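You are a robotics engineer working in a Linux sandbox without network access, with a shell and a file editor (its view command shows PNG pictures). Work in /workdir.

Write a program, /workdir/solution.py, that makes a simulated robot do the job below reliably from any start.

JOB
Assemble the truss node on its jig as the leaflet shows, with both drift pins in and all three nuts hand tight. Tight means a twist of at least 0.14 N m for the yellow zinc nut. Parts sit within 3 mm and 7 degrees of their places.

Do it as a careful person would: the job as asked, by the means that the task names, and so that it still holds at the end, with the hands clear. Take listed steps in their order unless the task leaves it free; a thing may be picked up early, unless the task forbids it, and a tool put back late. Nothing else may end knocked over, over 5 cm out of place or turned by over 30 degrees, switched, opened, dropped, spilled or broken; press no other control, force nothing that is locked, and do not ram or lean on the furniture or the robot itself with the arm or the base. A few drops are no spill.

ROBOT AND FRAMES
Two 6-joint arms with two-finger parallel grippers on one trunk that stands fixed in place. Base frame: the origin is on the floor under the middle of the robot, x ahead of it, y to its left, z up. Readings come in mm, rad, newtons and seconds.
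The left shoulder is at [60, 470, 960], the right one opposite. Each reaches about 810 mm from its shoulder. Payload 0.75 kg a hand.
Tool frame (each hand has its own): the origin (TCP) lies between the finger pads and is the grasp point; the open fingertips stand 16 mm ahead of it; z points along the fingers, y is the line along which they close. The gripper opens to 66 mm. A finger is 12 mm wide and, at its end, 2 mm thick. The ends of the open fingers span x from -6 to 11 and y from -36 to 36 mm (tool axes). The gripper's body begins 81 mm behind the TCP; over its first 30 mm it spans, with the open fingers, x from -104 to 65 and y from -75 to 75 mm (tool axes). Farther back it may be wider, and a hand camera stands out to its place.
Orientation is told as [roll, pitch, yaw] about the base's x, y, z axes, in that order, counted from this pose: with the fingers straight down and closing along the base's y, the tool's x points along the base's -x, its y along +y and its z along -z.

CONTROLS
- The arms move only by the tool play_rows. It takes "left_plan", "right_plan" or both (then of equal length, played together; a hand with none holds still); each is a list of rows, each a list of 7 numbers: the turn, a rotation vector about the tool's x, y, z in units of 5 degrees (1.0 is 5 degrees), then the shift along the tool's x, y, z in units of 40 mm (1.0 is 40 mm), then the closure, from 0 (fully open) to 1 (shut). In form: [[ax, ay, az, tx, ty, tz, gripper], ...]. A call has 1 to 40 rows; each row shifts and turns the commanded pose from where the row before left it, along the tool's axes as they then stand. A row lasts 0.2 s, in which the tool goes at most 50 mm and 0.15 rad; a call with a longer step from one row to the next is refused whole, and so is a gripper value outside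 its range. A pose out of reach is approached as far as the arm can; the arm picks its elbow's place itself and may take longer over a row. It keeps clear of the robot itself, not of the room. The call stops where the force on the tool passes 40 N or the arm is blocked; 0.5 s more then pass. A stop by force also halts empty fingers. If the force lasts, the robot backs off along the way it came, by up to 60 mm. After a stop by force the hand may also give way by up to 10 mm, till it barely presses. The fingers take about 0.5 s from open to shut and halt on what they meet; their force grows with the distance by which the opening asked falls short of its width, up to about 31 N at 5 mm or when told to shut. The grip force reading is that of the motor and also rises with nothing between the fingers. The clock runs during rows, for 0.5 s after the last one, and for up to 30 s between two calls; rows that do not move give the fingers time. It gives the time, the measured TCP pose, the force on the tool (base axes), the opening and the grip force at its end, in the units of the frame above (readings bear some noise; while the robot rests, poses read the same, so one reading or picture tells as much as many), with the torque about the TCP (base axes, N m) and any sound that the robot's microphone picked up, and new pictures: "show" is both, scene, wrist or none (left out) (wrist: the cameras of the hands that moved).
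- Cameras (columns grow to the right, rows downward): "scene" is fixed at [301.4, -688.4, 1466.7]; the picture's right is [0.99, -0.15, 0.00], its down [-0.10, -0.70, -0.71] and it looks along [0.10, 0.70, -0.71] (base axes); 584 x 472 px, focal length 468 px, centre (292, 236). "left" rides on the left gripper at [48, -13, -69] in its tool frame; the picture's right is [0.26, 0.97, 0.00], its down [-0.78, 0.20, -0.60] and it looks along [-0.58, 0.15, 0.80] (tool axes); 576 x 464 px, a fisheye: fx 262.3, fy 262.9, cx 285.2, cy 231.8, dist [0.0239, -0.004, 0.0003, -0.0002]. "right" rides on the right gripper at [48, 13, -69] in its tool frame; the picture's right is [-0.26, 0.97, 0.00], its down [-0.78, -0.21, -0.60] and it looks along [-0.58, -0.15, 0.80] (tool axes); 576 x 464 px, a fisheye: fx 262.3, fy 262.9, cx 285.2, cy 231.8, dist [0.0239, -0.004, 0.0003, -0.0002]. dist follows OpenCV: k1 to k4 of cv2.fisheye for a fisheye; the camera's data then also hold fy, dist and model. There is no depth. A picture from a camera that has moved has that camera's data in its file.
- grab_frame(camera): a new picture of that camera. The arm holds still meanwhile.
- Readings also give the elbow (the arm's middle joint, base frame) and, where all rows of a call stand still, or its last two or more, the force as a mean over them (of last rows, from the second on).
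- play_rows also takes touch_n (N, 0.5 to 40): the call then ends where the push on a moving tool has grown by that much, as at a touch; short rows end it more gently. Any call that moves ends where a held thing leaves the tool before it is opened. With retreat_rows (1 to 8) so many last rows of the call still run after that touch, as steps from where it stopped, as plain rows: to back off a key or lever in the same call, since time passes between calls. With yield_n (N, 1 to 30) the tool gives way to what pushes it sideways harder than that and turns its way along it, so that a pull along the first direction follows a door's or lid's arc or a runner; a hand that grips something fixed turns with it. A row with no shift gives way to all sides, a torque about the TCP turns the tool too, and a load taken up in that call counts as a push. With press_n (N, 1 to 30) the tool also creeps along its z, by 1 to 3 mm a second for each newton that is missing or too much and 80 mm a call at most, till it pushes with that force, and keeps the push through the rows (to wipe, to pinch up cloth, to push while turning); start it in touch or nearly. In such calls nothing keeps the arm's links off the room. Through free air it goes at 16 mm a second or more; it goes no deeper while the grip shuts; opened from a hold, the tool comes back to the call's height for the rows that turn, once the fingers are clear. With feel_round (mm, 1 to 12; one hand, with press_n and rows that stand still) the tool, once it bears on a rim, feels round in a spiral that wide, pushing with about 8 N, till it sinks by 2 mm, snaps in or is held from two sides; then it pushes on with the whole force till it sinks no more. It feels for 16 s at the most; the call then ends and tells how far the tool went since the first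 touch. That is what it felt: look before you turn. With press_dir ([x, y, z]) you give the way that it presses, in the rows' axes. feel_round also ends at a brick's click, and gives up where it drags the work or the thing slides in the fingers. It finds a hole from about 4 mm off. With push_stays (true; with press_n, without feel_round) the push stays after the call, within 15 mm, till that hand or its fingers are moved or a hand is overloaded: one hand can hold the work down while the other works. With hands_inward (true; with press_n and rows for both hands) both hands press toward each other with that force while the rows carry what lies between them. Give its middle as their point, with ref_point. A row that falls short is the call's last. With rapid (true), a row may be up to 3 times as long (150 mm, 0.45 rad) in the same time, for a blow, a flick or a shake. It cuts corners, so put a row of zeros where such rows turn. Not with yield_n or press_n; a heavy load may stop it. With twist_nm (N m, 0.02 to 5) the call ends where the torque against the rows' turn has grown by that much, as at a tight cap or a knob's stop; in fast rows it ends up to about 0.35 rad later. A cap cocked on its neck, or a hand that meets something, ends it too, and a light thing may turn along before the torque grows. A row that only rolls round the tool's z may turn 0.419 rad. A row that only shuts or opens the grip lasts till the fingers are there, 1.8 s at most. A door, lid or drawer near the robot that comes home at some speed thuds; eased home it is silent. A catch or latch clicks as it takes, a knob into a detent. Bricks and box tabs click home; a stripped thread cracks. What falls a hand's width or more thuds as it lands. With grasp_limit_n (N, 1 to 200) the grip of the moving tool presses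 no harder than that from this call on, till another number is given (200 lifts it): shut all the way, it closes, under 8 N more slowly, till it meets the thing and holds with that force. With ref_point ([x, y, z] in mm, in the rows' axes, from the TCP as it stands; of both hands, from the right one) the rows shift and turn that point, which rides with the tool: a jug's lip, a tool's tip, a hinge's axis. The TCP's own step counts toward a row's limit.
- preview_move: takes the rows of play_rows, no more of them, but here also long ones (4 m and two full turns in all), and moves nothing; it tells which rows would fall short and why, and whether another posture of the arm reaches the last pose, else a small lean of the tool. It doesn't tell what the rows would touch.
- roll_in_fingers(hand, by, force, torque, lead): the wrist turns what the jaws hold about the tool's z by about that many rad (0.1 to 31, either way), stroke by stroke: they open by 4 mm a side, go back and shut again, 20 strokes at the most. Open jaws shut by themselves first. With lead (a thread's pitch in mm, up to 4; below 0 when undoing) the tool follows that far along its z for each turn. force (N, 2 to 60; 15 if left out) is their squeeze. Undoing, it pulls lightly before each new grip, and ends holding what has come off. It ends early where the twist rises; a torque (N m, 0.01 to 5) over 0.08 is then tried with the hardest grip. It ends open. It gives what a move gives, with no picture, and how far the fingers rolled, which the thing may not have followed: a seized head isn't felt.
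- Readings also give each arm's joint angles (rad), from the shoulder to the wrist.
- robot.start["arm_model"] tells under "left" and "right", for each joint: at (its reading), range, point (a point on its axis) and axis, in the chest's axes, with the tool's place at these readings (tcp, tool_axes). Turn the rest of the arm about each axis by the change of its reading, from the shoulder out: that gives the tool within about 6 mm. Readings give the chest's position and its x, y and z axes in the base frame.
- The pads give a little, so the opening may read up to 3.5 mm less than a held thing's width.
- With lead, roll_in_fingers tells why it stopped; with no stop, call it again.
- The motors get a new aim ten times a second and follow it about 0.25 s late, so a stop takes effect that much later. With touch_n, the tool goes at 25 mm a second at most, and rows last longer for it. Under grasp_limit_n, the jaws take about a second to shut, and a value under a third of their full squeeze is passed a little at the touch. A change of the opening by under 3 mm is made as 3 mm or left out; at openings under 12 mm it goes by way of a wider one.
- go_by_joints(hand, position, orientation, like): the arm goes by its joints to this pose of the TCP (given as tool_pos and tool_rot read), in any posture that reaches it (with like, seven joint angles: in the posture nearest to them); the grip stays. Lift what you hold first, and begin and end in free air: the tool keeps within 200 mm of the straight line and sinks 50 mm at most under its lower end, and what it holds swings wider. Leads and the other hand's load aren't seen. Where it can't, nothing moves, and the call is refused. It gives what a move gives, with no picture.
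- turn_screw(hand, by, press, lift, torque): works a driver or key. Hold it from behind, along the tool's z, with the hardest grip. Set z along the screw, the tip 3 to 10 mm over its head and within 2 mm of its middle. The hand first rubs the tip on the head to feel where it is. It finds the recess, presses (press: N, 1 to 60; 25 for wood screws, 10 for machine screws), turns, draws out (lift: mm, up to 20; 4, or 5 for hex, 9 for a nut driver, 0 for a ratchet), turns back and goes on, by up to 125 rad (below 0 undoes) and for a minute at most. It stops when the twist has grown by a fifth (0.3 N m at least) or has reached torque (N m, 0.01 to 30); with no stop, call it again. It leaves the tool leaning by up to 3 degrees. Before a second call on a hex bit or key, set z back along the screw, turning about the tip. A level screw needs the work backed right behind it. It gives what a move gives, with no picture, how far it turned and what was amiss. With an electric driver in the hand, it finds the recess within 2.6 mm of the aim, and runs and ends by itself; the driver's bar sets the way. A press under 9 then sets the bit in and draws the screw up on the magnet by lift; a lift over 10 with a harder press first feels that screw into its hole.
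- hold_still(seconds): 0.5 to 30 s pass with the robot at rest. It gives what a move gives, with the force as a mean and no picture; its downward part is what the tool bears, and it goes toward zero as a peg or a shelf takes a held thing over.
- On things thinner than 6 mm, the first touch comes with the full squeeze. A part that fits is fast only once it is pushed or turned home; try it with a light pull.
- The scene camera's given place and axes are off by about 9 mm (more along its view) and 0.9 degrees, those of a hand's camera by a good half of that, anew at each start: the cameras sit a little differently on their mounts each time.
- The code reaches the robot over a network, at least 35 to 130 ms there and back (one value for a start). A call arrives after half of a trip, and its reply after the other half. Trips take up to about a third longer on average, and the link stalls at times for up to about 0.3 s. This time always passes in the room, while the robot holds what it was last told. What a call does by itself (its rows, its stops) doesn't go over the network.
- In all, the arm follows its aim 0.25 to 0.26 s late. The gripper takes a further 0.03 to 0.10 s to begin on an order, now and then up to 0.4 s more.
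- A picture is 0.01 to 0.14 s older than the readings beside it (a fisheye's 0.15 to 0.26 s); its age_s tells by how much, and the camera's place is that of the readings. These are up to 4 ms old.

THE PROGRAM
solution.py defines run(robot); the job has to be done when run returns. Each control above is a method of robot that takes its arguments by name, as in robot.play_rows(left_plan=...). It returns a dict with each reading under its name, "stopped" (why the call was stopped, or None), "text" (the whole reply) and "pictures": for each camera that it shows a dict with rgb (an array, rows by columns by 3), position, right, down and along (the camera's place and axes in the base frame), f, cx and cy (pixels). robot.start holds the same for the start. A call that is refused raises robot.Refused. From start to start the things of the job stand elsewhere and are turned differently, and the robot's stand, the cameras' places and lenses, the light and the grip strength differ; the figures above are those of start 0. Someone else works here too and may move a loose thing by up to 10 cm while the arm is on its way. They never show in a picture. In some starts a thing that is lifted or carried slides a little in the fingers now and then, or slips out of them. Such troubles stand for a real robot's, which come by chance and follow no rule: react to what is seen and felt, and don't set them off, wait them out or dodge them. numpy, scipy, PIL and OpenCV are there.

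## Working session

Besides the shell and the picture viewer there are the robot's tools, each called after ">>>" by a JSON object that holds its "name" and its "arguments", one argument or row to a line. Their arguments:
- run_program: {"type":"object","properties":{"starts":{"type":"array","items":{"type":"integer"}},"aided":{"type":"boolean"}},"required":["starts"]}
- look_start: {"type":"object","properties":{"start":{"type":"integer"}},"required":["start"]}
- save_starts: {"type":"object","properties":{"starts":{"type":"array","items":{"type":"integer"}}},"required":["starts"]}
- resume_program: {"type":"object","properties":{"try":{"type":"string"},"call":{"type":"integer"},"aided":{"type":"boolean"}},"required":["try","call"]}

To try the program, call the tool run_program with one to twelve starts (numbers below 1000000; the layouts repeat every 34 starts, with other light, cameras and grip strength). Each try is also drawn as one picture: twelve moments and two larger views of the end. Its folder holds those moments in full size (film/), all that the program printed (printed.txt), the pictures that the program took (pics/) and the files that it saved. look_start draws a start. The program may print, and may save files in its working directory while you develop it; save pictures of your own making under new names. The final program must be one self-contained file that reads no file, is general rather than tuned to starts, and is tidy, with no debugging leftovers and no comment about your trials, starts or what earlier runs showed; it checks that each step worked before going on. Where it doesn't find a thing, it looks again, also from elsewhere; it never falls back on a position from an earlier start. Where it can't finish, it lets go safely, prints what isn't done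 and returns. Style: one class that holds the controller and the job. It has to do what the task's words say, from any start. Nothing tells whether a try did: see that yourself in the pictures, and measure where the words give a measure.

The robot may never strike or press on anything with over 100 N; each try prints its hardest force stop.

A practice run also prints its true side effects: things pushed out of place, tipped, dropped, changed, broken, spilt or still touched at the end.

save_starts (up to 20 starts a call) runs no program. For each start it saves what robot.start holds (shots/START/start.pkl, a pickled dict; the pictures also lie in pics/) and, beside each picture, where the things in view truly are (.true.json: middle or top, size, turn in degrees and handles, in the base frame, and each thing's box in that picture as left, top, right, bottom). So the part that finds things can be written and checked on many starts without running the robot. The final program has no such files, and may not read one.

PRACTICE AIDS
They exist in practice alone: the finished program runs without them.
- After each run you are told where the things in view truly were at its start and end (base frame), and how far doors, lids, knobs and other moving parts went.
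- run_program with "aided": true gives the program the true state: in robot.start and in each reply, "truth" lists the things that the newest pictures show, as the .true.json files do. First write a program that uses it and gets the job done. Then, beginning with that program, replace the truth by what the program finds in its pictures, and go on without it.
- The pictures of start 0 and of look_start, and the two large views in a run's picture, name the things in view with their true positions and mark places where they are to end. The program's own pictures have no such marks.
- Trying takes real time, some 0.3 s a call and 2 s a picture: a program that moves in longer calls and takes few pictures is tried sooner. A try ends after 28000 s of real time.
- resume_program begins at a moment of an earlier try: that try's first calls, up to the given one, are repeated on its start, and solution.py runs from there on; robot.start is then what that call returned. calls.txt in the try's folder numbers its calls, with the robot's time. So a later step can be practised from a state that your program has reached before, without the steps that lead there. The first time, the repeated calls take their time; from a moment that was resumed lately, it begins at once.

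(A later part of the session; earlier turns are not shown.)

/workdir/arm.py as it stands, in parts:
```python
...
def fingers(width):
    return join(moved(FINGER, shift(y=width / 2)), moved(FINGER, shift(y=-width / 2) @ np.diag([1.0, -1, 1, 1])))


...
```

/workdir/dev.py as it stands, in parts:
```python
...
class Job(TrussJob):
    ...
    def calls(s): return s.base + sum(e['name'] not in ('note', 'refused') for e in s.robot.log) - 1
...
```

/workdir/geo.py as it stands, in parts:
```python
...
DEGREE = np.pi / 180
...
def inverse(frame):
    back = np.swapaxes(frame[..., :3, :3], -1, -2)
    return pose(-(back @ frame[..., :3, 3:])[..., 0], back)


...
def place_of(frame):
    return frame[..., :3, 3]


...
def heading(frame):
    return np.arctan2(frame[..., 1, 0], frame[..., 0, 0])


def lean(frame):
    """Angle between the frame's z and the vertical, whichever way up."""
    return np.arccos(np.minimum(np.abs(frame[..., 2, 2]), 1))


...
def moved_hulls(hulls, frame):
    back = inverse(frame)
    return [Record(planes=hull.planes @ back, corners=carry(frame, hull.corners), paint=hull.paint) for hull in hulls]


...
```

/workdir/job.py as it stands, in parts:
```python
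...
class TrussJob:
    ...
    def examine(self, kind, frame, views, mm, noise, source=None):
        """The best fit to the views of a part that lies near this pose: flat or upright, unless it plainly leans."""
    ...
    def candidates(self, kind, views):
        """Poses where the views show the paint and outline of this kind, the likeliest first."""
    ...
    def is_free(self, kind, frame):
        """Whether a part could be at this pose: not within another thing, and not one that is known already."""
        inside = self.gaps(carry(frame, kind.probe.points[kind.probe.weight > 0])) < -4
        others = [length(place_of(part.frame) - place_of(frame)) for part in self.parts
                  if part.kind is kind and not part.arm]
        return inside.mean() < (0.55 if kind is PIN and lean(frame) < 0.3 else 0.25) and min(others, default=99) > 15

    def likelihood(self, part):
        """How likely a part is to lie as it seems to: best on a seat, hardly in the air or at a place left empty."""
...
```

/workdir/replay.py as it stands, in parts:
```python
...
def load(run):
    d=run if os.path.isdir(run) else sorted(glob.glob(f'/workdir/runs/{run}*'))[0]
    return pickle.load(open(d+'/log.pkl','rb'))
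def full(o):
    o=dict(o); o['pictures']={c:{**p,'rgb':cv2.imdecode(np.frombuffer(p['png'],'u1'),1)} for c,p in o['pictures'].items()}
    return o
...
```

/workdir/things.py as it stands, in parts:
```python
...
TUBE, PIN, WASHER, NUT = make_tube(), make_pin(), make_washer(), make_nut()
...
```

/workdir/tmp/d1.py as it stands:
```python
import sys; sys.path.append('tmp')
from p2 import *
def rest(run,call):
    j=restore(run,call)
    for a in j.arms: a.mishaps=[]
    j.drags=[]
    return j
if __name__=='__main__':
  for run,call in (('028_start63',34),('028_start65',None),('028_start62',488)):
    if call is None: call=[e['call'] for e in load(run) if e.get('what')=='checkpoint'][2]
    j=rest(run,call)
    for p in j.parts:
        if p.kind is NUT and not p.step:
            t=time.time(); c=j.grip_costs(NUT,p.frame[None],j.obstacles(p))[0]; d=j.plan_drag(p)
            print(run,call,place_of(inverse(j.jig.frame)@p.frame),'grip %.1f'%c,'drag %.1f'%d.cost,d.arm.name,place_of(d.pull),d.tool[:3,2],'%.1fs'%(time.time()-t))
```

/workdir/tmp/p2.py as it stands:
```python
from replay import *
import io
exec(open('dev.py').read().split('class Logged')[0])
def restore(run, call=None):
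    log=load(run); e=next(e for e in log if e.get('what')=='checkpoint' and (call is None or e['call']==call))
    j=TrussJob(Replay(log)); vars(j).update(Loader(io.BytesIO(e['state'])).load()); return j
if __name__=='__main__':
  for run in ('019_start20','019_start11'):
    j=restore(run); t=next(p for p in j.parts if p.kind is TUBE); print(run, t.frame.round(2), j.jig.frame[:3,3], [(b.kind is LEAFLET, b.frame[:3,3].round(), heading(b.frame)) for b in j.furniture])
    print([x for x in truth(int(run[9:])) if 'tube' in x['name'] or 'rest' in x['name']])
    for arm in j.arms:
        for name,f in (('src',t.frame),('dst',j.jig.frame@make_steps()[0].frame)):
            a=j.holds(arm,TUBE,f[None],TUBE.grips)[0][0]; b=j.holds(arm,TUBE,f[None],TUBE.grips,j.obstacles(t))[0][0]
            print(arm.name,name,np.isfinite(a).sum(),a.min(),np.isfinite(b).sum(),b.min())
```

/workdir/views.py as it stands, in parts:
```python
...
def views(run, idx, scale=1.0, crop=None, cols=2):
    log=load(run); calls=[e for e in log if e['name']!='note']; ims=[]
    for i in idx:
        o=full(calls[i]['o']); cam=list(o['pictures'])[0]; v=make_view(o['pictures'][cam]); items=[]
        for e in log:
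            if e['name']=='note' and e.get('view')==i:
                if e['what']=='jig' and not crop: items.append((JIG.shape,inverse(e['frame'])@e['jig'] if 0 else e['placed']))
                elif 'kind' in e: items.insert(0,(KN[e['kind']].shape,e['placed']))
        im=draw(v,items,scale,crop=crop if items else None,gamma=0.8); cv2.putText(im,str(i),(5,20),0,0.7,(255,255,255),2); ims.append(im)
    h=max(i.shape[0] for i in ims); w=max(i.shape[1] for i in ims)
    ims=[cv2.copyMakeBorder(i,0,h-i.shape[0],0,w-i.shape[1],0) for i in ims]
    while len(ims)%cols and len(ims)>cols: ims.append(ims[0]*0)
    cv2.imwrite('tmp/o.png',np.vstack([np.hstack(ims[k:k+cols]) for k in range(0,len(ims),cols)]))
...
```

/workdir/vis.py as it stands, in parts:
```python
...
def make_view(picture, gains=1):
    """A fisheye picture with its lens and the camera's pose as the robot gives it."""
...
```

>>> {"name": "run_program", "arguments": {
  "starts": [272,273,274,275,276,277,278,279,280,281,282,283]
}}

```text
start 272: the program ran to its end; ended at 1415 s after 675 calls; force stops 0; side effects: none; picture: runs/046_start272/film.png
truly, at the start (base frame, mm): long flat brace middle [318.0, 353.0, 765.0], turned -98.0 degrees; short flat brace middle [402.0, 341.0, 765.0], turned -98.0 degrees; tube strut middle [624.0, 260.0, 757.0], turned 4.0 degrees; drift pin middle [476.0, -295.0, 792.0], turned -95.0 degrees; drift pin middle [469.0, -374.0, 792.0], turned -95.0 degrees; large washer middle [393.0, -269.0, 759.0], turned -95.0 degrees; large washer middle [388.0, -327.0, 759.0], turned -95.0 degrees; large washer middle [383.0, -384.0, 759.0], turned -95.0 degrees; yellow zinc nut middle [495.0, -41.0, 757.0], turned -89.0 degrees; yellow zinc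 nut middle [626.0, -175.0, 745.0], turned -173.0 degrees; yellow zinc nut middle [529.0, -93.0, 757.0], turned 176.0 degrees; brace rest middle [402.0, 341.0, 750.0], turned -98.0 degrees; fixings holder middle [390.0, -327.0, 760.0], turned -95.0 degrees
truly, at the end (base frame, mm): long flat brace middle [473.0, 93.0, 780.0], turned 45.0 degrees; short flat brace middle [462.0, -122.0, 780.0], turned 135.0 degrees; tube strut middle [496.0, -19.0, 780.0], turned -90.0 degrees; drift pin middle [519.0, 139.0, 794.0], turned 16.0 degrees; large washer middle [427.0, -88.0, 785.0], turned -60.0 degrees; large washer middle [436.0, -19.0, 785.0], turned -115.0 degrees; large washer middle [427.0, 47.0, 785.0], turned 112.0 degrees; yellow zinc nut middle [427.0, -87.0, 792.0], turned -76.0 degrees; yellow zinc nut middle [427.0, 47.0, 792.0], turned -145.0 degrees; yellow zinc nut middle [435.0, -20.0, 792.0], turned -173.0 degrees; brace rest middle [402.0, 341.0, 750.0], turned -98.0 degrees; fixings holder middle [390.0, -327.0, 760.0], turned -95.0 degrees
the right arm was stopped in row 11 (right hand): the held thing left the tool; the commanded pose is now the measured one
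twist -0.02
twist 0.44
twist 0.47
twist 0.49
The truss node is assembled.

start 273: the program ran to its end; ended at 1627 s after 729 calls; force stops 0; side effects: none; picture: runs/046_start273/film.png
truly, at the start (base frame, mm): long flat brace middle [394.0, 380.0, 765.0], turned -84.0 degrees; short flat brace middle [478.0, 389.0, 765.0], turned -84.0 degrees; tube strut middle [422.0, 248.0, 757.0], turned 89.0 degrees; drift pin middle [590.0, -222.0, 792.0], turned -90.0 degrees; drift pin middle [590.0, -302.0, 792.0], turned -90.0 degrees; large washer middle [505.0, -204.0, 759.0], turned -90.0 degrees; large washer middle [505.0, -262.0, 759.0], turned -90.0 degrees; large washer middle [505.0, -320.0, 759.0], turned -90.0 degrees; yellow zinc nut middle [576.0, -148.0, 757.0], turned 179.0 degrees; yellow zinc nut middle [334.0, -89.0, 745.0], turned 58.0 degrees; yellow zinc nut middle [381.0, -418.0, 745.0], turned 120.0 degrees; fixings holder middle [507.0, -262.0, 760.0], turned -90.0 degrees; brace rest middle [478.0, 389.0, 750.0], turned -84.0 degrees
truly, at the end (base frame, mm): long flat brace middle [523.0, 142.0, 780.0], turned 45.0 degrees; short flat brace middle [513.0, -73.0, 780.0], turned -45.0 degrees; tube strut middle [546.0, 29.0, 780.0], turned -90.0 degrees; drift pin middle [569.0, 189.0, 794.0], turned -169.0 degrees; drift pin middle [549.0, -107.0, 795.0], turned -69.0 degrees; large washer middle [486.0, 31.0, 785.0], turned -115.0 degrees; large washer middle [477.0, 97.0, 785.0], turned -67.0 degrees; large washer middle [478.0, -36.0, 785.0], turned -115.0 degrees; yellow zinc nut middle [477.0, 97.0, 792.0], turned -166.0 degrees; yellow zinc nut middle [485.0, 30.0, 792.0], turned 69.0 degrees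; yellow zinc nut middle [477.0, -37.0, 792.0], turned -87.0 degrees; brace rest middle [478.0, 389.0, 750.0], turned -84.0 degrees; fixings holder middle [507.0, -262.0, 760.0], turned -90.0 degrees
the left arm was stopped in row 3 (left hand): the held thing left the tool; the commanded pose is now the measured one
twist 0.39
the nut isn't where it was
twist 0.48
twist 0.34
The truss node is assembled.

start 274: the program ran to its end; ended at 1729 s after 746 calls; force stops 1, the hardest at 40 N; side effects: none; picture: runs/046_start274/film.png
truly, at the start (base frame, mm): long flat brace middle [378.0, 401.0, 765.0], turned -90.0 degrees; short flat brace middle [463.0, 401.0, 765.0], turned -90.0 degrees; tube strut middle [655.0, 351.0, 757.0], turned 167.0 degrees; drift pin middle [568.0, -313.0, 792.0], turned -101.0 degrees; drift pin middle [553.0, -392.0, 792.0], turned -101.0 degrees; large washer middle [489.0, -279.0, 759.0], turned -101.0 degrees; large washer middle [477.0, -336.0, 759.0], turned -101.0 degrees; large washer middle [466.0, -393.0, 759.0], turned -101.0 degrees; yellow zinc nut middle [664.0, -159.0, 745.0], turned -176.0 degrees; yellow zinc nut middle [348.0, -120.0, 745.0], turned 65.0 degrees; yellow zinc nut middle [341.0, -186.0, 745.0], turned -150.0 degrees; fixings holder middle [480.0, -336.0, 760.0], turned -101.0 degrees; truss node leaflet middle [795.0, -49.0, 873.0], turned -91.0 degrees
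truly, at the end (base frame, mm): long flat brace middle [524.0, 143.0, 780.0], turned -135.0 degrees; short flat brace middle [513.0, -73.0, 780.0], turned -45.0 degrees; tube strut middle [544.0, 30.0, 780.0], turned -90.0 degrees; drift pin middle [570.0, 189.0, 795.0], turned -175.0 degrees; drift pin middle [549.0, -108.0, 795.0], turned -87.0 degrees; large washer middle [485.0, 31.0, 785.0], turned -69.0 degrees; large washer middle [477.0, 96.0, 785.0], turned -81.0 degrees; large washer middle [478.0, -37.0, 785.0], turned -114.0 degrees; yellow zinc nut middle [477.0, -37.0, 792.0], turned -153.0 degrees; yellow zinc nut middle [485.0, 30.0, 792.0], turned 147.0 degrees; yellow zinc nut middle [477.0, 97.0, 792.0], turned -94.0 degrees; brace rest middle [463.0, 401.0, 750.0], turned -90.0 degrees; fixings holder middle [480.0, -336.0, 760.0], turned -101.0 degrees
the middle washer didn't go on
twist -0.02
twist 0.11
twist 0.41
twist 0.43
twist 0.4
The truss node is assembled.

start 275: the program ran to its end; ended at 1479 s after 631 calls; force stops 0; side effects: none; picture: runs/046_start275/film.png
truly, at the start (base frame, mm): long flat brace middle [436.0, 447.0, 765.0], turned -100.0 degrees; short flat brace middle [520.0, 432.0, 765.0], turned -100.0 degrees; tube strut middle [645.0, 444.0, 765.0], turned 70.0 degrees; drift pin middle [557.0, -207.0, 792.0], turned -61.0 degrees; drift pin middle [596.0, -277.0, 792.0], turned -61.0 degrees; large washer middle [474.0, -232.0, 759.0], turned -61.0 degrees; large washer middle [502.0, -283.0, 759.0], turned -61.0 degrees; large washer middle [530.0, -334.0, 759.0], turned -61.0 degrees; yellow zinc nut middle [291.0, -310.0, 745.0], turned -39.0 degrees; yellow zinc nut middle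 [336.0, -277.0, 745.0], turned 60.0 degrees; yellow zinc nut middle [293.0, -259.0, 745.0], turned 152.0 degrees; fixings holder middle [504.0, -282.0, 760.0], turned -61.0 degrees; brace rest middle [520.0, 432.0, 750.0], turned -100.0 degrees
truly, at the end (base frame, mm): long flat brace middle [473.0, 192.0, 780.0], turned -135.0 degrees; short flat brace middle [463.0, -23.0, 780.0], turned 135.0 degrees; tube strut middle [496.0, 79.0, 780.0], turned -90.0 degrees; drift pin middle [519.0, 239.0, 794.0], turned -82.0 degrees; drift pin middle [499.0, -58.0, 795.0], turned -34.0 degrees; large washer middle [435.0, 81.0, 785.0], turned -97.0 degrees; large washer middle [427.0, 146.0, 785.0], turned 37.0 degrees; large washer middle [428.0, 13.0, 785.0], turned 24.0 degrees; yellow zinc nut middle [427.0, 147.0, 792.0], turned -46.0 degrees; yellow zinc nut middle [435.0, 80.0, 792.0], turned 60.0 degrees; yellow zinc nut middle [427.0, 13.0, 792.0], turned -65.0 degrees; brace rest middle [520.0, 432.0, 750.0], turned -100.0 degrees; fixings holder middle [504.0, -282.0, 760.0], turned -61.0 degrees
the middle nut didn't go on
twist 0.49
the nut isn't where it was
twist 0.5
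the nut isn't where it was
twist 0.05
twist 0.39
The truss node is assembled.

start 276: the program ran to its end; ended at 1522 s after 666 calls; force stops 0; side effects: none; picture: runs/046_start276/film.png
truly, at the start (base frame, mm): long flat brace middle [333.0, 400.0, 765.0], turned -80.0 degrees; short flat brace middle [417.0, 414.0, 765.0], turned -80.0 degrees; tube strut middle [612.0, 269.0, 757.0], turned -36.0 degrees; drift pin middle [616.0, -163.0, 792.0], turned -90.0 degrees; drift pin middle [616.0, -243.0, 792.0], turned -90.0 degrees; large washer middle [531.0, -145.0, 759.0], turned -90.0 degrees; large washer middle [531.0, -203.0, 759.0], turned -90.0 degrees; large washer middle [531.0, -261.0, 759.0], turned -90.0 degrees; yellow zinc nut middle [465.0, -186.0, 755.0], turned 28.0 degrees; yellow zinc nut middle [373.0, -378.0, 745.0], turned -167.0 degrees; yellow zinc nut middle [279.0, -24.0, 745.0], turned -162.0 degrees; fixings holder middle [534.0, -203.0, 760.0], turned -90.0 degrees; brace rest middle [417.0, 414.0, 750.0], turned -80.0 degrees
truly, at the end (base frame, mm): long flat brace middle [473.0, 193.0, 780.0], turned 44.0 degrees; short flat brace middle [463.0, -23.0, 780.0], turned -45.0 degrees; tube strut middle [496.0, 79.0, 780.0], turned -90.0 degrees; drift pin middle [519.0, 239.0, 794.0], turned -62.0 degrees; drift pin middle [499.0, -57.0, 795.0], turned -64.0 degrees; large washer middle [436.0, 80.0, 785.0], turned -97.0 degrees; large washer middle [427.0, 147.0, 785.0], turned 100.0 degrees; large washer middle [428.0, 13.0, 785.0], turned -115.0 degrees; yellow zinc nut middle [427.0, 147.0, 792.0], turned 55.0 degrees; yellow zinc nut middle [427.0, 13.0, 792.0], turned 86.0 degrees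; yellow zinc nut middle [435.0, 80.0, 792.0], turned -100.0 degrees; brace rest middle [417.0, 414.0, 750.0], turned -80.0 degrees; fixings holder middle [534.0, -203.0, 760.0], turned -90.0 degrees
the left arm was stopped in row 10 (left hand): the held thing left the tool; the commanded pose is now the measured one
twist 0.39
twist 0.42
twist 0.4
The truss node is assembled.

start 277: the program ran to its end; ended at 1532 s after 721 calls; force stops 0; side effects: none; picture: runs/046_start277/film.png
truly, at the start (base frame, mm): long flat brace middle [356.0, 325.0, 765.0], turned -70.0 degrees; short flat brace middle [436.0, 354.0, 765.0], turned -70.0 degrees; tube strut middle [626.0, 288.0, 757.0], turned -163.0 degrees; drift pin middle [559.0, -327.0, 792.0], turned -101.0 degrees; drift pin middle [543.0, -405.0, 792.0], turned -101.0 degrees; large washer middle [479.0, -292.0, 759.0], turned -101.0 degrees; large washer middle [468.0, -349.0, 759.0], turned -101.0 degrees; large washer middle [456.0, -406.0, 759.0], turned -101.0 degrees; yellow zinc nut middle [527.0, -211.0, 757.0], turned 45.0 degrees; yellow zinc nut middle [718.0, -359.0, 745.0], turned -74.0 degrees; yellow zinc nut middle [512.0, -516.0, 745.0], turned -124.0 degrees; fixings holder middle [470.0, -350.0, 760.0], turned -101.0 degrees; brace rest middle [436.0, 354.0, 750.0], turned -70.0 degrees
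truly, at the end (base frame, mm): long flat brace middle [473.0, 93.0, 780.0], turned 45.0 degrees; short flat brace middle [463.0, -123.0, 780.0], turned 135.0 degrees; tube strut middle [496.0, -20.0, 780.0], turned -89.0 degrees; drift pin middle [519.0, 139.0, 794.0], turned 13.0 degrees; drift pin middle [498.0, -158.0, 795.0], turned -66.0 degrees; large washer middle [436.0, -20.0, 785.0], turned -113.0 degrees; large washer middle [427.0, 47.0, 785.0], turned -97.0 degrees; large washer middle [428.0, -87.0, 785.0], turned -114.0 degrees; yellow zinc nut middle [435.0, -20.0, 792.0], turned 150.0 degrees; yellow zinc nut middle [427.0, -87.0, 792.0], turned -83.0 degrees; yellow zinc nut middle [427.0, 47.0, 792.0], turned -26.0 degrees; brace rest middle [436.0, 354.0, 750.0], turned -70.0 degrees; fixings holder middle [470.0, -350.0, 760.0], turned -101.0 degrees
the washer isn't in the right hand
the middle nut didn't go on
twist 0.01
twist 0.15
twist 0.35
twist 0.03
twist 0.01
twist 0.02
twist 0.34
twist 0.39
The truss node is assembled.

start 278: the program ran to its end; ended at 1288 s after 620 calls; force stops 0; side effects: none; picture: runs/046_start278/film.png
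truly, at the start (base frame, mm): long flat brace middle [394.0, 313.0, 765.0], turned -85.0 degrees; short flat brace middle [479.0, 320.0, 765.0], turned -85.0 degrees; tube strut middle [610.0, 332.0, 764.0], turned -100.0 degrees; drift pin middle [466.0, -289.0, 792.0], turned -90.0 degrees; drift pin middle [466.0, -369.0, 792.0], turned -90.0 degrees; large washer middle [381.0, -271.0, 759.0], turned -90.0 degrees; large washer middle [381.0, -329.0, 759.0], turned -90.0 degrees; large washer middle [381.0, -387.0, 759.0], turned -90.0 degrees; yellow zinc nut middle [644.0, -312.0, 745.0], turned 125.0 degrees; yellow zinc nut middle [390.0, -495.0, 745.0], turned 158.0 degrees; yellow zinc nut middle [420.0, -199.0, 757.0], turned -81.0 degrees; fixings holder middle [384.0, -329.0, 760.0], turned -90.0 degrees; brace rest middle [479.0, 320.0, 750.0], turned -85.0 degrees
truly, at the end (base frame, mm): long flat brace middle [473.0, 93.0, 780.0], turned 45.0 degrees; short flat brace middle [463.0, -122.0, 780.0], turned 135.0 degrees; tube strut middle [496.0, -19.0, 780.0], turned -90.0 degrees; drift pin middle [519.0, 139.0, 794.0], turned 39.0 degrees; drift pin middle [498.0, -158.0, 795.0], turned -38.0 degrees; large washer middle [436.0, -19.0, 785.0], turned -113.0 degrees; large washer middle [428.0, 48.0, 785.0], turned -120.0 degrees; large washer middle [427.0, -87.0, 785.0], turned -114.0 degrees; yellow zinc nut middle [427.0, 47.0, 792.0], turned 154.0 degrees; yellow zinc nut middle [427.0, -87.0, 792.0], turned -124.0 degrees; yellow zinc nut middle [435.0, -20.0, 792.0], turned -11.0 degrees; fixings holder middle [384.0, -329.0, 760.0], turned -90.0 degrees; brace rest middle [479.0, 320.0, 750.0], turned -85.0 degrees
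twist 0.05
twist 0.48
twist 0.52
twist 0.4
The truss node is assembled.

start 279: the program ran to its end; ended at 1496 s after 719 calls; force stops 0; side effects: none; picture: runs/046_start279/film.png
truly, at the start (base frame, mm): long flat brace middle [414.0, 317.0, 765.0], turned -72.0 degrees; short flat brace middle [495.0, 343.0, 765.0], turned -72.0 degrees; tube strut middle [300.0, 235.0, 757.0], turned 3.0 degrees; drift pin middle [537.0, -270.0, 792.0], turned -82.0 degrees; drift pin middle [548.0, -349.0, 792.0], turned -82.0 degrees; large washer middle [451.0, -264.0, 759.0], turned -82.0 degrees; large washer middle [459.0, -321.0, 759.0], turned -82.0 degrees; large washer middle [467.0, -379.0, 759.0], turned -82.0 degrees; yellow zinc nut middle [537.0, -42.0, 757.0], turned 58.0 degrees; yellow zinc nut middle [483.0, -474.0, 745.0], turned 106.0 degrees; yellow zinc nut middle [356.0, -264.0, 755.0], turned -64.0 degrees; brace rest middle [495.0, 343.0, 750.0], turned -72.0 degrees; fixings holder middle [461.0, -321.0, 760.0], turned -82.0 degrees
truly, at the end (base frame, mm): long flat brace middle [474.0, 93.0, 780.0], turned 45.0 degrees; short flat brace middle [463.0, -122.0, 780.0], turned -45.0 degrees; tube strut middle [496.0, -19.0, 780.0], turned -90.0 degrees; drift pin middle [519.0, 139.0, 795.0], turned 47.0 degrees; drift pin middle [498.0, -158.0, 795.0], turned -67.0 degrees; large washer middle [435.0, -21.0, 785.0], turned -101.0 degrees; large washer middle [428.0, 47.0, 785.0], turned -100.0 degrees; large washer middle [428.0, -88.0, 785.0], turned -115.0 degrees; yellow zinc nut middle [435.0, -20.0, 792.0], turned 150.0 degrees; yellow zinc nut middle [427.0, -87.0, 792.0], turned 133.0 degrees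; yellow zinc nut middle [427.0, 47.0, 792.0], turned 26.0 degrees; brace rest middle [495.0, 343.0, 750.0], turned -72.0 degrees; fixings holder middle [461.0, -321.0, 760.0], turned -82.0 degrees
the fingers missed the nut
the tube strut didn't go on
the left arm was stopped in row 17 (left hand): the held thing left the tool; the commanded pose is now the measured one
twist 0.4
twist 0.45
twist 0.02
twist 0.48
The truss node is assembled.

start 280: the program ran to its end; ended at 1489 s after 658 calls; force stops 1, the hardest at 40 N; side effects: none; picture: runs/046_start280/film.png
truly, at the start (base frame, mm): long flat brace middle [330.0, 408.0, 765.0], turned -98.0 degrees; short flat brace middle [414.0, 396.0, 765.0], turned -98.0 degrees; tube strut middle [535.0, 403.0, 765.0], turned -21.0 degrees; drift pin middle [476.0, -184.0, 792.0], turned -87.0 degrees; drift pin middle [481.0, -264.0, 792.0], turned -87.0 degrees; large washer middle [390.0, -170.0, 759.0], turned -87.0 degrees; large washer middle [393.0, -228.0, 759.0], turned -87.0 degrees; large washer middle [397.0, -286.0, 759.0], turned -87.0 degrees; yellow zinc nut middle [297.0, -307.0, 755.0], turned 159.0 degrees; yellow zinc nut middle [553.0, -289.0, 745.0], turned -143.0 degrees; yellow zinc nut middle [582.0, -127.0, 745.0], turned 30.0 degrees; fixings holder middle [396.0, -228.0, 760.0], turned -87.0 degrees; brace rest middle [414.0, 396.0, 750.0], turned -98.0 degrees; truss node leaflet middle [746.0, -36.0, 873.0], turned -97.0 degrees
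truly, at the end (base frame, mm): long flat brace middle [423.0, 192.0, 780.0], turned 45.0 degrees; short flat brace middle [412.0, -22.0, 780.0], turned -46.0 degrees; tube strut middle [446.0, 79.0, 780.0], turned -90.0 degrees; drift pin middle [468.0, 237.0, 795.0], turned -34.0 degrees; drift pin middle [448.0, -58.0, 794.0], turned -57.0 degrees; large washer middle [386.0, 80.0, 785.0], turned -98.0 degrees; large washer middle [378.0, 148.0, 785.0], turned -89.0 degrees; large washer middle [377.0, 14.0, 785.0], turned -98.0 degrees; yellow zinc nut middle [377.0, 147.0, 792.0], turned 124.0 degrees; yellow zinc nut middle [377.0, 13.0, 792.0], turned -95.0 degrees; yellow zinc nut middle [385.0, 80.0, 792.0], turned 109.0 degrees; brace rest middle [414.0, 396.0, 750.0], turned -98.0 degrees; fixings holder middle [396.0, -228.0, 760.0], turned -87.0 degrees
the left arm was stopped in row 8 (left hand): the held thing left the tool; the commanded pose is now the measured one
twist 0.46
the right arm was stopped (right hand): the force on the tool passed its limit at 40 N (the readings are from after the stop); the commanded pose is now the measured one
the left nut didn't go on
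twist 0.43
twist 0.43
The truss node is assembled.

start 281: the program ran to its end; ended at 1502 s after 686 calls; force stops 0; side effects: none; picture: runs/046_start281/film.png
truly, at the start (base frame, mm): long flat brace middle [448.0, 425.0, 765.0], turned -100.0 degrees; short flat brace middle [532.0, 411.0, 765.0], turned -100.0 degrees; tube strut middle [678.0, 418.0, 763.0], turned -116.0 degrees; drift pin middle [552.0, -193.0, 792.0], turned -90.0 degrees; drift pin middle [552.0, -273.0, 792.0], turned -90.0 degrees; large washer middle [467.0, -175.0, 759.0], turned -90.0 degrees; large washer middle [467.0, -233.0, 759.0], turned -90.0 degrees; large washer middle [467.0, -291.0, 759.0], turned -90.0 degrees; yellow zinc nut middle [736.0, -290.0, 745.0], turned 19.0 degrees; yellow zinc nut middle [293.0, 41.0, 745.0], turned -156.0 degrees; yellow zinc nut middle [441.0, -369.0, 745.0], turned 8.0 degrees; fixings holder middle [469.0, -233.0, 760.0], turned -90.0 degrees; brace rest middle [532.0, 411.0, 750.0], turned -100.0 degrees
truly, at the end (base frame, mm): long flat brace middle [474.0, 193.0, 780.0], turned -135.0 degrees; short flat brace middle [463.0, -23.0, 780.0], turned 135.0 degrees; tube strut middle [496.0, 79.0, 780.0], turned -90.0 degrees; drift pin middle [520.0, 239.0, 795.0], turned -136.0 degrees; drift pin middle [499.0, -58.0, 795.0], turned -73.0 degrees; large washer middle [435.0, 80.0, 785.0], turned -95.0 degrees; large washer middle [428.0, 147.0, 785.0], turned -81.0 degrees; large washer middle [428.0, 13.0, 785.0], turned -115.0 degrees; yellow zinc nut middle [427.0, 13.0, 792.0], turned 16.0 degrees; yellow zinc nut middle [435.0, 80.0, 792.0], turned -170.0 degrees; yellow zinc nut middle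 [427.0, 147.0, 792.0], turned 87.0 degrees; brace rest middle [532.0, 411.0, 750.0], turned -100.0 degrees; fixings holder middle [469.0, -233.0, 760.0], turned -90.0 degrees
the tube strut didn't go on
twist 0.47
twist 0.39
twist 0.0
twist 0.44
The truss node is assembled.

start 282: the program ran to its end; ended at 1360 s after 625 calls; force stops 0; side effects: none; picture: runs/046_start282/film.png
truly, at the start (base frame, mm): long flat brace middle [431.0, 245.0, 765.0], turned -103.0 degrees; short flat brace middle [514.0, 227.0, 765.0], turned -103.0 degrees; tube strut middle [322.0, 215.0, 757.0], turned -9.0 degrees; drift pin middle [538.0, -461.0, 792.0], turned -118.0 degrees; drift pin middle [501.0, -532.0, 792.0], turned -118.0 degrees; large washer middle [471.0, -406.0, 759.0], turned -118.0 degrees; large washer middle [444.0, -457.0, 759.0], turned -118.0 degrees; large washer middle [417.0, -508.0, 759.0], turned -118.0 degrees; yellow zinc nut middle [473.0, -227.0, 757.0], turned 62.0 degrees; yellow zinc nut middle [626.0, -466.0, 745.0], turned -107.0 degrees; yellow zinc nut middle [640.0, -180.0, 745.0], turned 148.0 degrees; brace rest middle [514.0, 227.0, 750.0], turned -103.0 degrees; fixings holder middle [446.0, -458.0, 760.0], turned -118.0 degrees
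truly, at the end (base frame, mm): long flat brace middle [474.0, -7.0, 780.0], turned -135.0 degrees; short flat brace middle [463.0, -223.0, 780.0], turned 135.0 degrees; tube strut middle [495.0, -121.0, 780.0], turned -90.0 degrees; drift pin middle [520.0, 40.0, 795.0], turned -30.0 degrees; drift pin middle [498.0, -258.0, 794.0], turned -82.0 degrees; large washer middle [436.0, -119.0, 785.0], turned -115.0 degrees; large washer middle [428.0, -53.0, 785.0], turned -114.0 degrees; large washer middle [427.0, -187.0, 785.0], turned -128.0 degrees; yellow zinc nut middle [435.0, -120.0, 792.0], turned 130.0 degrees; yellow zinc nut middle [427.0, -53.0, 792.0], turned -14.0 degrees; yellow zinc nut middle [427.0, -187.0, 792.0], turned -24.0 degrees; fixings holder middle [446.0, -458.0, 760.0], turned -118.0 degrees; brace rest middle [514.0, 227.0, 750.0], turned -103.0 degrees
the left arm was stopped in row 7 (left hand): the held thing left the tool; the commanded pose is now the measured one
twist 0.42
the nut isn't where it was
twist 0.42
twist 0.47
The truss node is assembled.

start 283: the program ran to its end; ended at 1648 s after 724 calls; force stops 0; side effects: none; picture: runs/046_start283/film.png
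truly, at the start (base frame, mm): long flat brace middle [460.0, 472.0, 765.0], turned -95.0 degrees; short flat brace middle [544.0, 465.0, 765.0], turned -95.0 degrees; tube strut middle [682.0, 385.0, 757.0], turned -176.0 degrees; drift pin middle [626.0, -122.0, 792.0], turned -89.0 degrees; drift pin middle [628.0, -202.0, 792.0], turned -89.0 degrees; large washer middle [540.0, -106.0, 759.0], turned -89.0 degrees; large washer middle [542.0, -164.0, 759.0], turned -89.0 degrees; large washer middle [543.0, -222.0, 759.0], turned -89.0 degrees; yellow zinc nut middle [332.0, 82.0, 745.0], turned -143.0 degrees; yellow zinc nut middle [627.0, -299.0, 745.0], turned -43.0 degrees; yellow zinc nut middle [368.0, -119.0, 745.0], turned -121.0 degrees; fixings holder middle [544.0, -164.0, 760.0], turned -89.0 degrees; brace rest middle [544.0, 465.0, 750.0], turned -95.0 degrees
truly, at the end (base frame, mm): long flat brace middle [524.0, 244.0, 780.0], turned -135.0 degrees; short flat brace middle [513.0, 27.0, 780.0], turned 135.0 degrees; tube strut middle [545.0, 129.0, 780.0], turned -90.0 degrees; drift pin middle [570.0, 290.0, 795.0], turned -113.0 degrees; drift pin middle [548.0, -8.0, 794.0], turned -69.0 degrees; large washer middle [484.0, 130.0, 785.0], turned -84.0 degrees; large washer middle [478.0, 197.0, 785.0], turned -84.0 degrees; large washer middle [478.0, 63.0, 785.0], turned -113.0 degrees; yellow zinc nut middle [485.0, 130.0, 792.0], turned -31.0 degrees; yellow zinc nut middle [477.0, 63.0, 792.0], turned -16.0 degrees; yellow zinc nut middle [477.0, 197.0, 792.0], turned -19.0 degrees; brace rest middle [544.0, 465.0, 750.0], turned -95.0 degrees; fixings holder middle [544.0, -164.0, 760.0], turned -89.0 degrees
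the left arm was stopped in row 7 (left hand): the held thing left the tool; the commanded pose is now the measured one
no way was found to handle the tube strut
no way was found to handle the tube strut
no way was found to handle the tube strut
twist 0.5
twist 0.46
twist 0.44
The truss node is assembled.
```

```bash
cd /workdir && python show.py 046_start283 0 140 -q | grep -v "jig v" | cut -c1-210 | head -70
```

```text
== tube strut call 0 index 0
   parts [('long brace', [458.0, 474.0, 765.0], np.float32(0.76)), ('short brace', [543.0, 467.0, 766.0], np.float32(0.87)), ('washer', [540.0, -104.0, 761.0], np.float32(0.71)), ('washer', [542.0, -162.0, 760.
   plan tube strut held False left cost 22.24 -> None [-78.   110.    16.85] toolz [ 0.38  0.04 -0.92] took 2.8
   inspect tube strut v33 share 0.66 n 93 change [-2.36  0.65  2.49] at [680.59 388.71 757.25] onjig [271.31 256.08  17.14] yaw -86.0 lean 38.6
   plan tube strut held False left cost 22.21 -> None [-78.   110.    16.85] toolz [ 0.36  0.03 -0.93] took 3.0
   held tube strut v40 share 0.72 n 107 change [-0.19  0.77  1.52] [ 3.64 -0.55 -0.  ] w 33.3
   plan tube strut held True left cost 11.89 -> None [-78.   130.    16.85] toolz [-0.  0.  1.] took 1.6
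   held tube strut v45 share 0.04 n 6 change [ 0.2   0.06 -0.11] [ 0.15  0.05 -0.04] w 33.3
== tube strut call 51 index 51
   plan tube strut held False left cost 6.92 -> None [-78.    70.    16.85] toolz [-0.08 -0.02 -1.  ] took 3.5
   inspect tube strut v54 share 0.74 n 123 change [ 1.48 -1.34 -0.  ] at [332.74 261.   756.82] onjig [-76.53 128.66  16.85] yaw -75.0 lean 38.1
   plan tube strut held False left cost 7.71 -> None [-78.   150.    16.85] toolz [ 0.03  0.01 -1.  ] took 3.4
59 play_rows go/follow/follow/play 7 t 135.2 left [339.2, 242.6, 801.5] w 0.0 F [1.0, -0.5, 1.3] stopped in row 7 (left hand): the held thing left the tool; the commanded pose is now the measured one
   mishap {}
== tube strut call 62 index 62
   parts [('long brace', [458.0, 474.0, 765.0], np.float32(0.76)), ('short brace', [543.0, 467.0, 766.0], np.float32(0.87)), ('washer', [540.0, -104.0, 761.0], np.float32(0.71)), ('washer', [542.0, -162.0, 760.
   plan tube strut held False left cost inf -> tube strut [135.   0.  40.] toolz [ 0.02 -0.93 -0.36] took 0.6
   mishap {}
== tube strut call 68 index 68
   parts [('long brace', [458.0, 474.0, 765.0], np.float32(0.76)), ('short brace', [543.0, 467.0, 766.0], np.float32(0.87)), ('washer', [540.0, -104.0, 761.0], np.float32(0.71)), ('washer', [542.0, -162.0, 760.
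   parts [('long brace', [458.0, 474.0, 765.0], np.float32(0.76)), ('short brace', [543.0, 467.0, 766.0], np.float32(0.87)), ('washer', [540.0, -104.0, 761.0], np.float32(0.71)), ('washer', [542.0, -162.0, 760.
   plan tube strut held False left cost inf -> tube strut [135.   0.  40.] toolz [-0.06 -0.94 -0.33] took 0.5
   mishap {}
== tube strut call 86 index 86
   parts [('long brace', [458.0, 474.0, 765.0], np.float32(0.76)), ('short brace', [543.0, 467.0, 766.0], np.float32(0.87)), ('washer', [540.0, -104.0, 761.0], np.float32(0.71)), ('washer', [542.0, -162.0, 760.
   plan tube strut held False left cost inf -> tube strut [135.   0.  40.] toolz [ 0.11 -0.92 -0.38] took 0.5
   mishap {}
== tube strut call 92 index 92
   parts [('long brace', [457.0, 474.0, 765.0], np.float32(0.76)), ('short brace', [543.0, 467.0, 766.0], np.float32(0.87)), ('washer', [540.0, -104.0, 761.0], np.float32(0.71)), ('washer', [542.0, -162.0, 760.
   parts [('long brace', [458.0, 474.0, 765.0], np.float32(0.76)), ('short brace', [543.0, 467.0, 766.0], np.float32(0.87)), ('washer', [540.0, -104.0, 761.0], np.float32(0.71)), ('washer', [542.0, -162.0, 760.
   plan tube strut held False left cost 0.71 -> tube strut [135.  -0.  40.] toolz [-0.04  0.07 -1.  ] took 0.0
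   inspect tube strut v117 share 0.69 n 83 change [ -3.57  68.79 -25.04] at [328.64 257.36 757.32] onjig [-80.59 125.1   17.34] yaw -73.5 lean 4.8
   plan tube strut held False left cost 2.67 -> tube strut [135.   0.  40.] toolz [ 0.07 -0.5  -0.86] took 0.1
   inspect tube strut v120 share 0.80 n 95 change [-0.03  0.2  -0.08] at [328.63 257.62 757.22] onjig [-80.62 125.3   17.26] yaw -73.6 lean 6.7
   plan tube strut held False left cost 1.49 -> tube strut [135.   0.  40.] toolz [ 0.05 -0.51 -0.86] took 0.1
   held tube strut v126 share 0.03 n 4 change [ 0. -0.  0.] [0. 0. 0.] w 33.3
   plan tube strut held True left cost 0.13 -> tube strut [135.  -0.  40.] toolz [-0. -0.  1.] took 0.0
   held tube strut v129 share 0.02 n 3 change [-0.66  0.23  0.27] [ 0.68 -0.32 -0.43] w 33.3
   held tube strut v131 share 0.46 n 69 change [-0.   -0.02  0.04] [-0.06  0.01  0.04] w 33.3
   held tube strut v138 share 0.45 n 67 change [-0.11 -0.01  0.08] [-0.11  0.89 -0.05] w 33.3
   enter {'ok': True, 'misses': 0}
```

View /workdir/runs/046_start272/film.png

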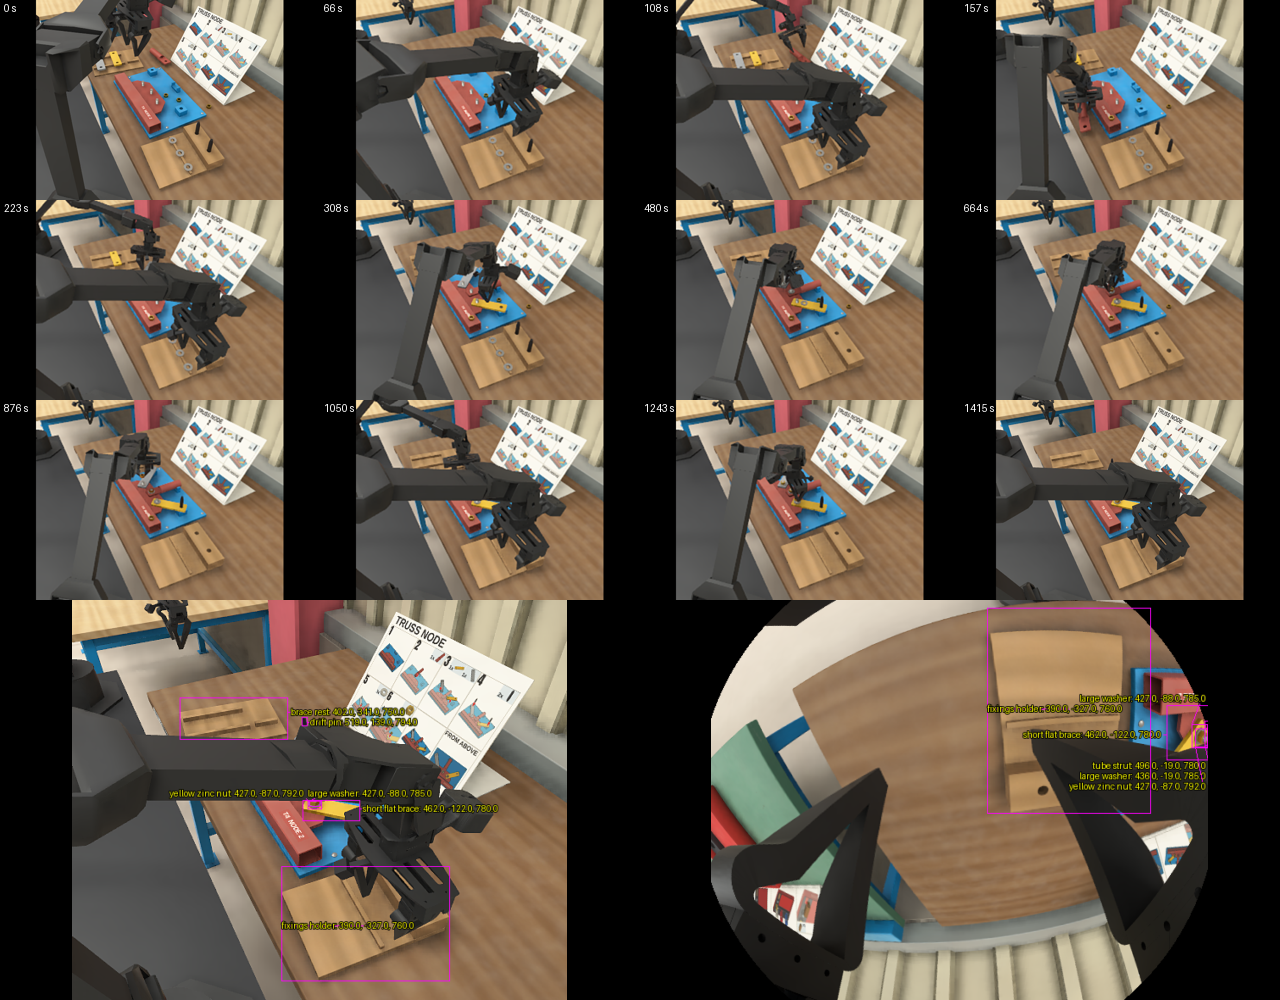

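```bash
cd /workdir && cat > tmp/f1.py <<'E'
import sys; sys.path.append('tmp')
from d1 import *
run='046_start283'
log=load(run); calls=[e for e in log if e['name']!='note']; jn={e['view']:e for e in log if e.get('what')=='jig'}
for e in log:
    if e.get('what')=='parts':
        for n,f,s in e['parts']:
            if n=='tube strut': g=inverse(e['jig'])@f; print(place_of(g).round(),'yaw %.0f lean %.0f share %.2f'%(heading(g)/DEGREE,lean(g)/DEGREE,s))
print([i for i in jn if 60<i<118])
def getview(j,i):
    e=jn[i]; arm=j.arms[e['arm']=='right']; v=make_view(full(calls[i]['o'])['pictures'][arm.name],arm.gains); v.arm=arm; v.frame=j.jig.frame@inverse(e['jig'])@e['frame']; v.width=66; v.fingers=moved_hulls(fingers(66).hulls,inverse(arm.camera)); return v
j=rest(run,62)
def rep(p): g=inverse(j.jig.frame)@p.frame; return '%s yaw %.0f lean %.1f n %.0f share %.2f like %.2f free %s'%(place_of(g).round(1),heading(g)/DEGREE,lean(p.frame)/DEGREE,p.count,p.share,j.likelihood(p),j.is_free(TUBE,p.frame))
if __name__=='__main__':
  for idx in ([65,68],[71,74],[89,92]):
    views=[getview(j,i) for i in idx]; print(idx)
    for f,s in j.candidates(TUBE,views): print('   ',place_of(inverse(j.jig.frame)@f).round(),'%.2f'%s,rep(j.examine(TUBE,f,views,4,1.0)))
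E
python tmp/f1.py; python views.py 046_start283 54 65 68 71 74 117 -c=3
```

```text
[274. 255.  15.] yaw -86 lean 38 share 0.63
[ 355. -142.   46.] yaw -35 lean 26 share 0.45
[ 374. -158.   31.] yaw -40 lean 32 share 0.32
[ 381. -162.   30.] yaw -27 lean 37 share 0.40
[-77.  56.  42.] yaw 98 lean 19 share 0.56
[65, 68, 71, 74, 77, 80, 83, 86, 89, 92, 97, 100, 103, 106, 109, 112, 117]
[65, 68]
    [-80. 124.  23.] 2.00 [-80.6 125.7  17.3] yaw -74 lean 7.8 n 313 share 0.78 like 0.25 free True
    [-80. 124.  23.] 2.00 [-80.6 125.7  17.3] yaw -74 lean 7.5 n 314 share 0.78 like 0.25 free True
    [-78. 120.  25.] 1.67 [-80.6 125.7  17.3] yaw -74 lean 7.6 n 313 share 0.78 like 0.25 free True
    [-82. 120.  41.] 1.65 [-80.5 125.7  17.2] yaw -74 lean 6.4 n 309 share 0.78 like 0.25 free True
    [ 356. -140.   40.] 1.39 [ 370.5 -155.7   34.9] yaw -33 lean 29.7 n 133 share 0.44 like 0.70 free True
[71, 74]
    [ 347. -147.   44.] 1.30 [ 399.9 -174.3   20. ] yaw 139 lean 22.7 n 66 share 0.36 like 0.70 free False
    [403. -27.  40.] 1.23 [421.8 -39.5  28.9] yaw 8 lean 45.4 n 35 share 0.38 like 0.70 free False
    [ 433. -176.   16.] 0.62 [ 420.2 -161.1    5.3] yaw 10 lean 42.7 n 32 share 0.38 like 0.70 free False
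[89, 92]
    [ 366. -161.   37.] 1.14 [ 396.2 -172.9   21.4] yaw 137 lean 33.1 n 62 share 0.35 like 0.70 free False
```

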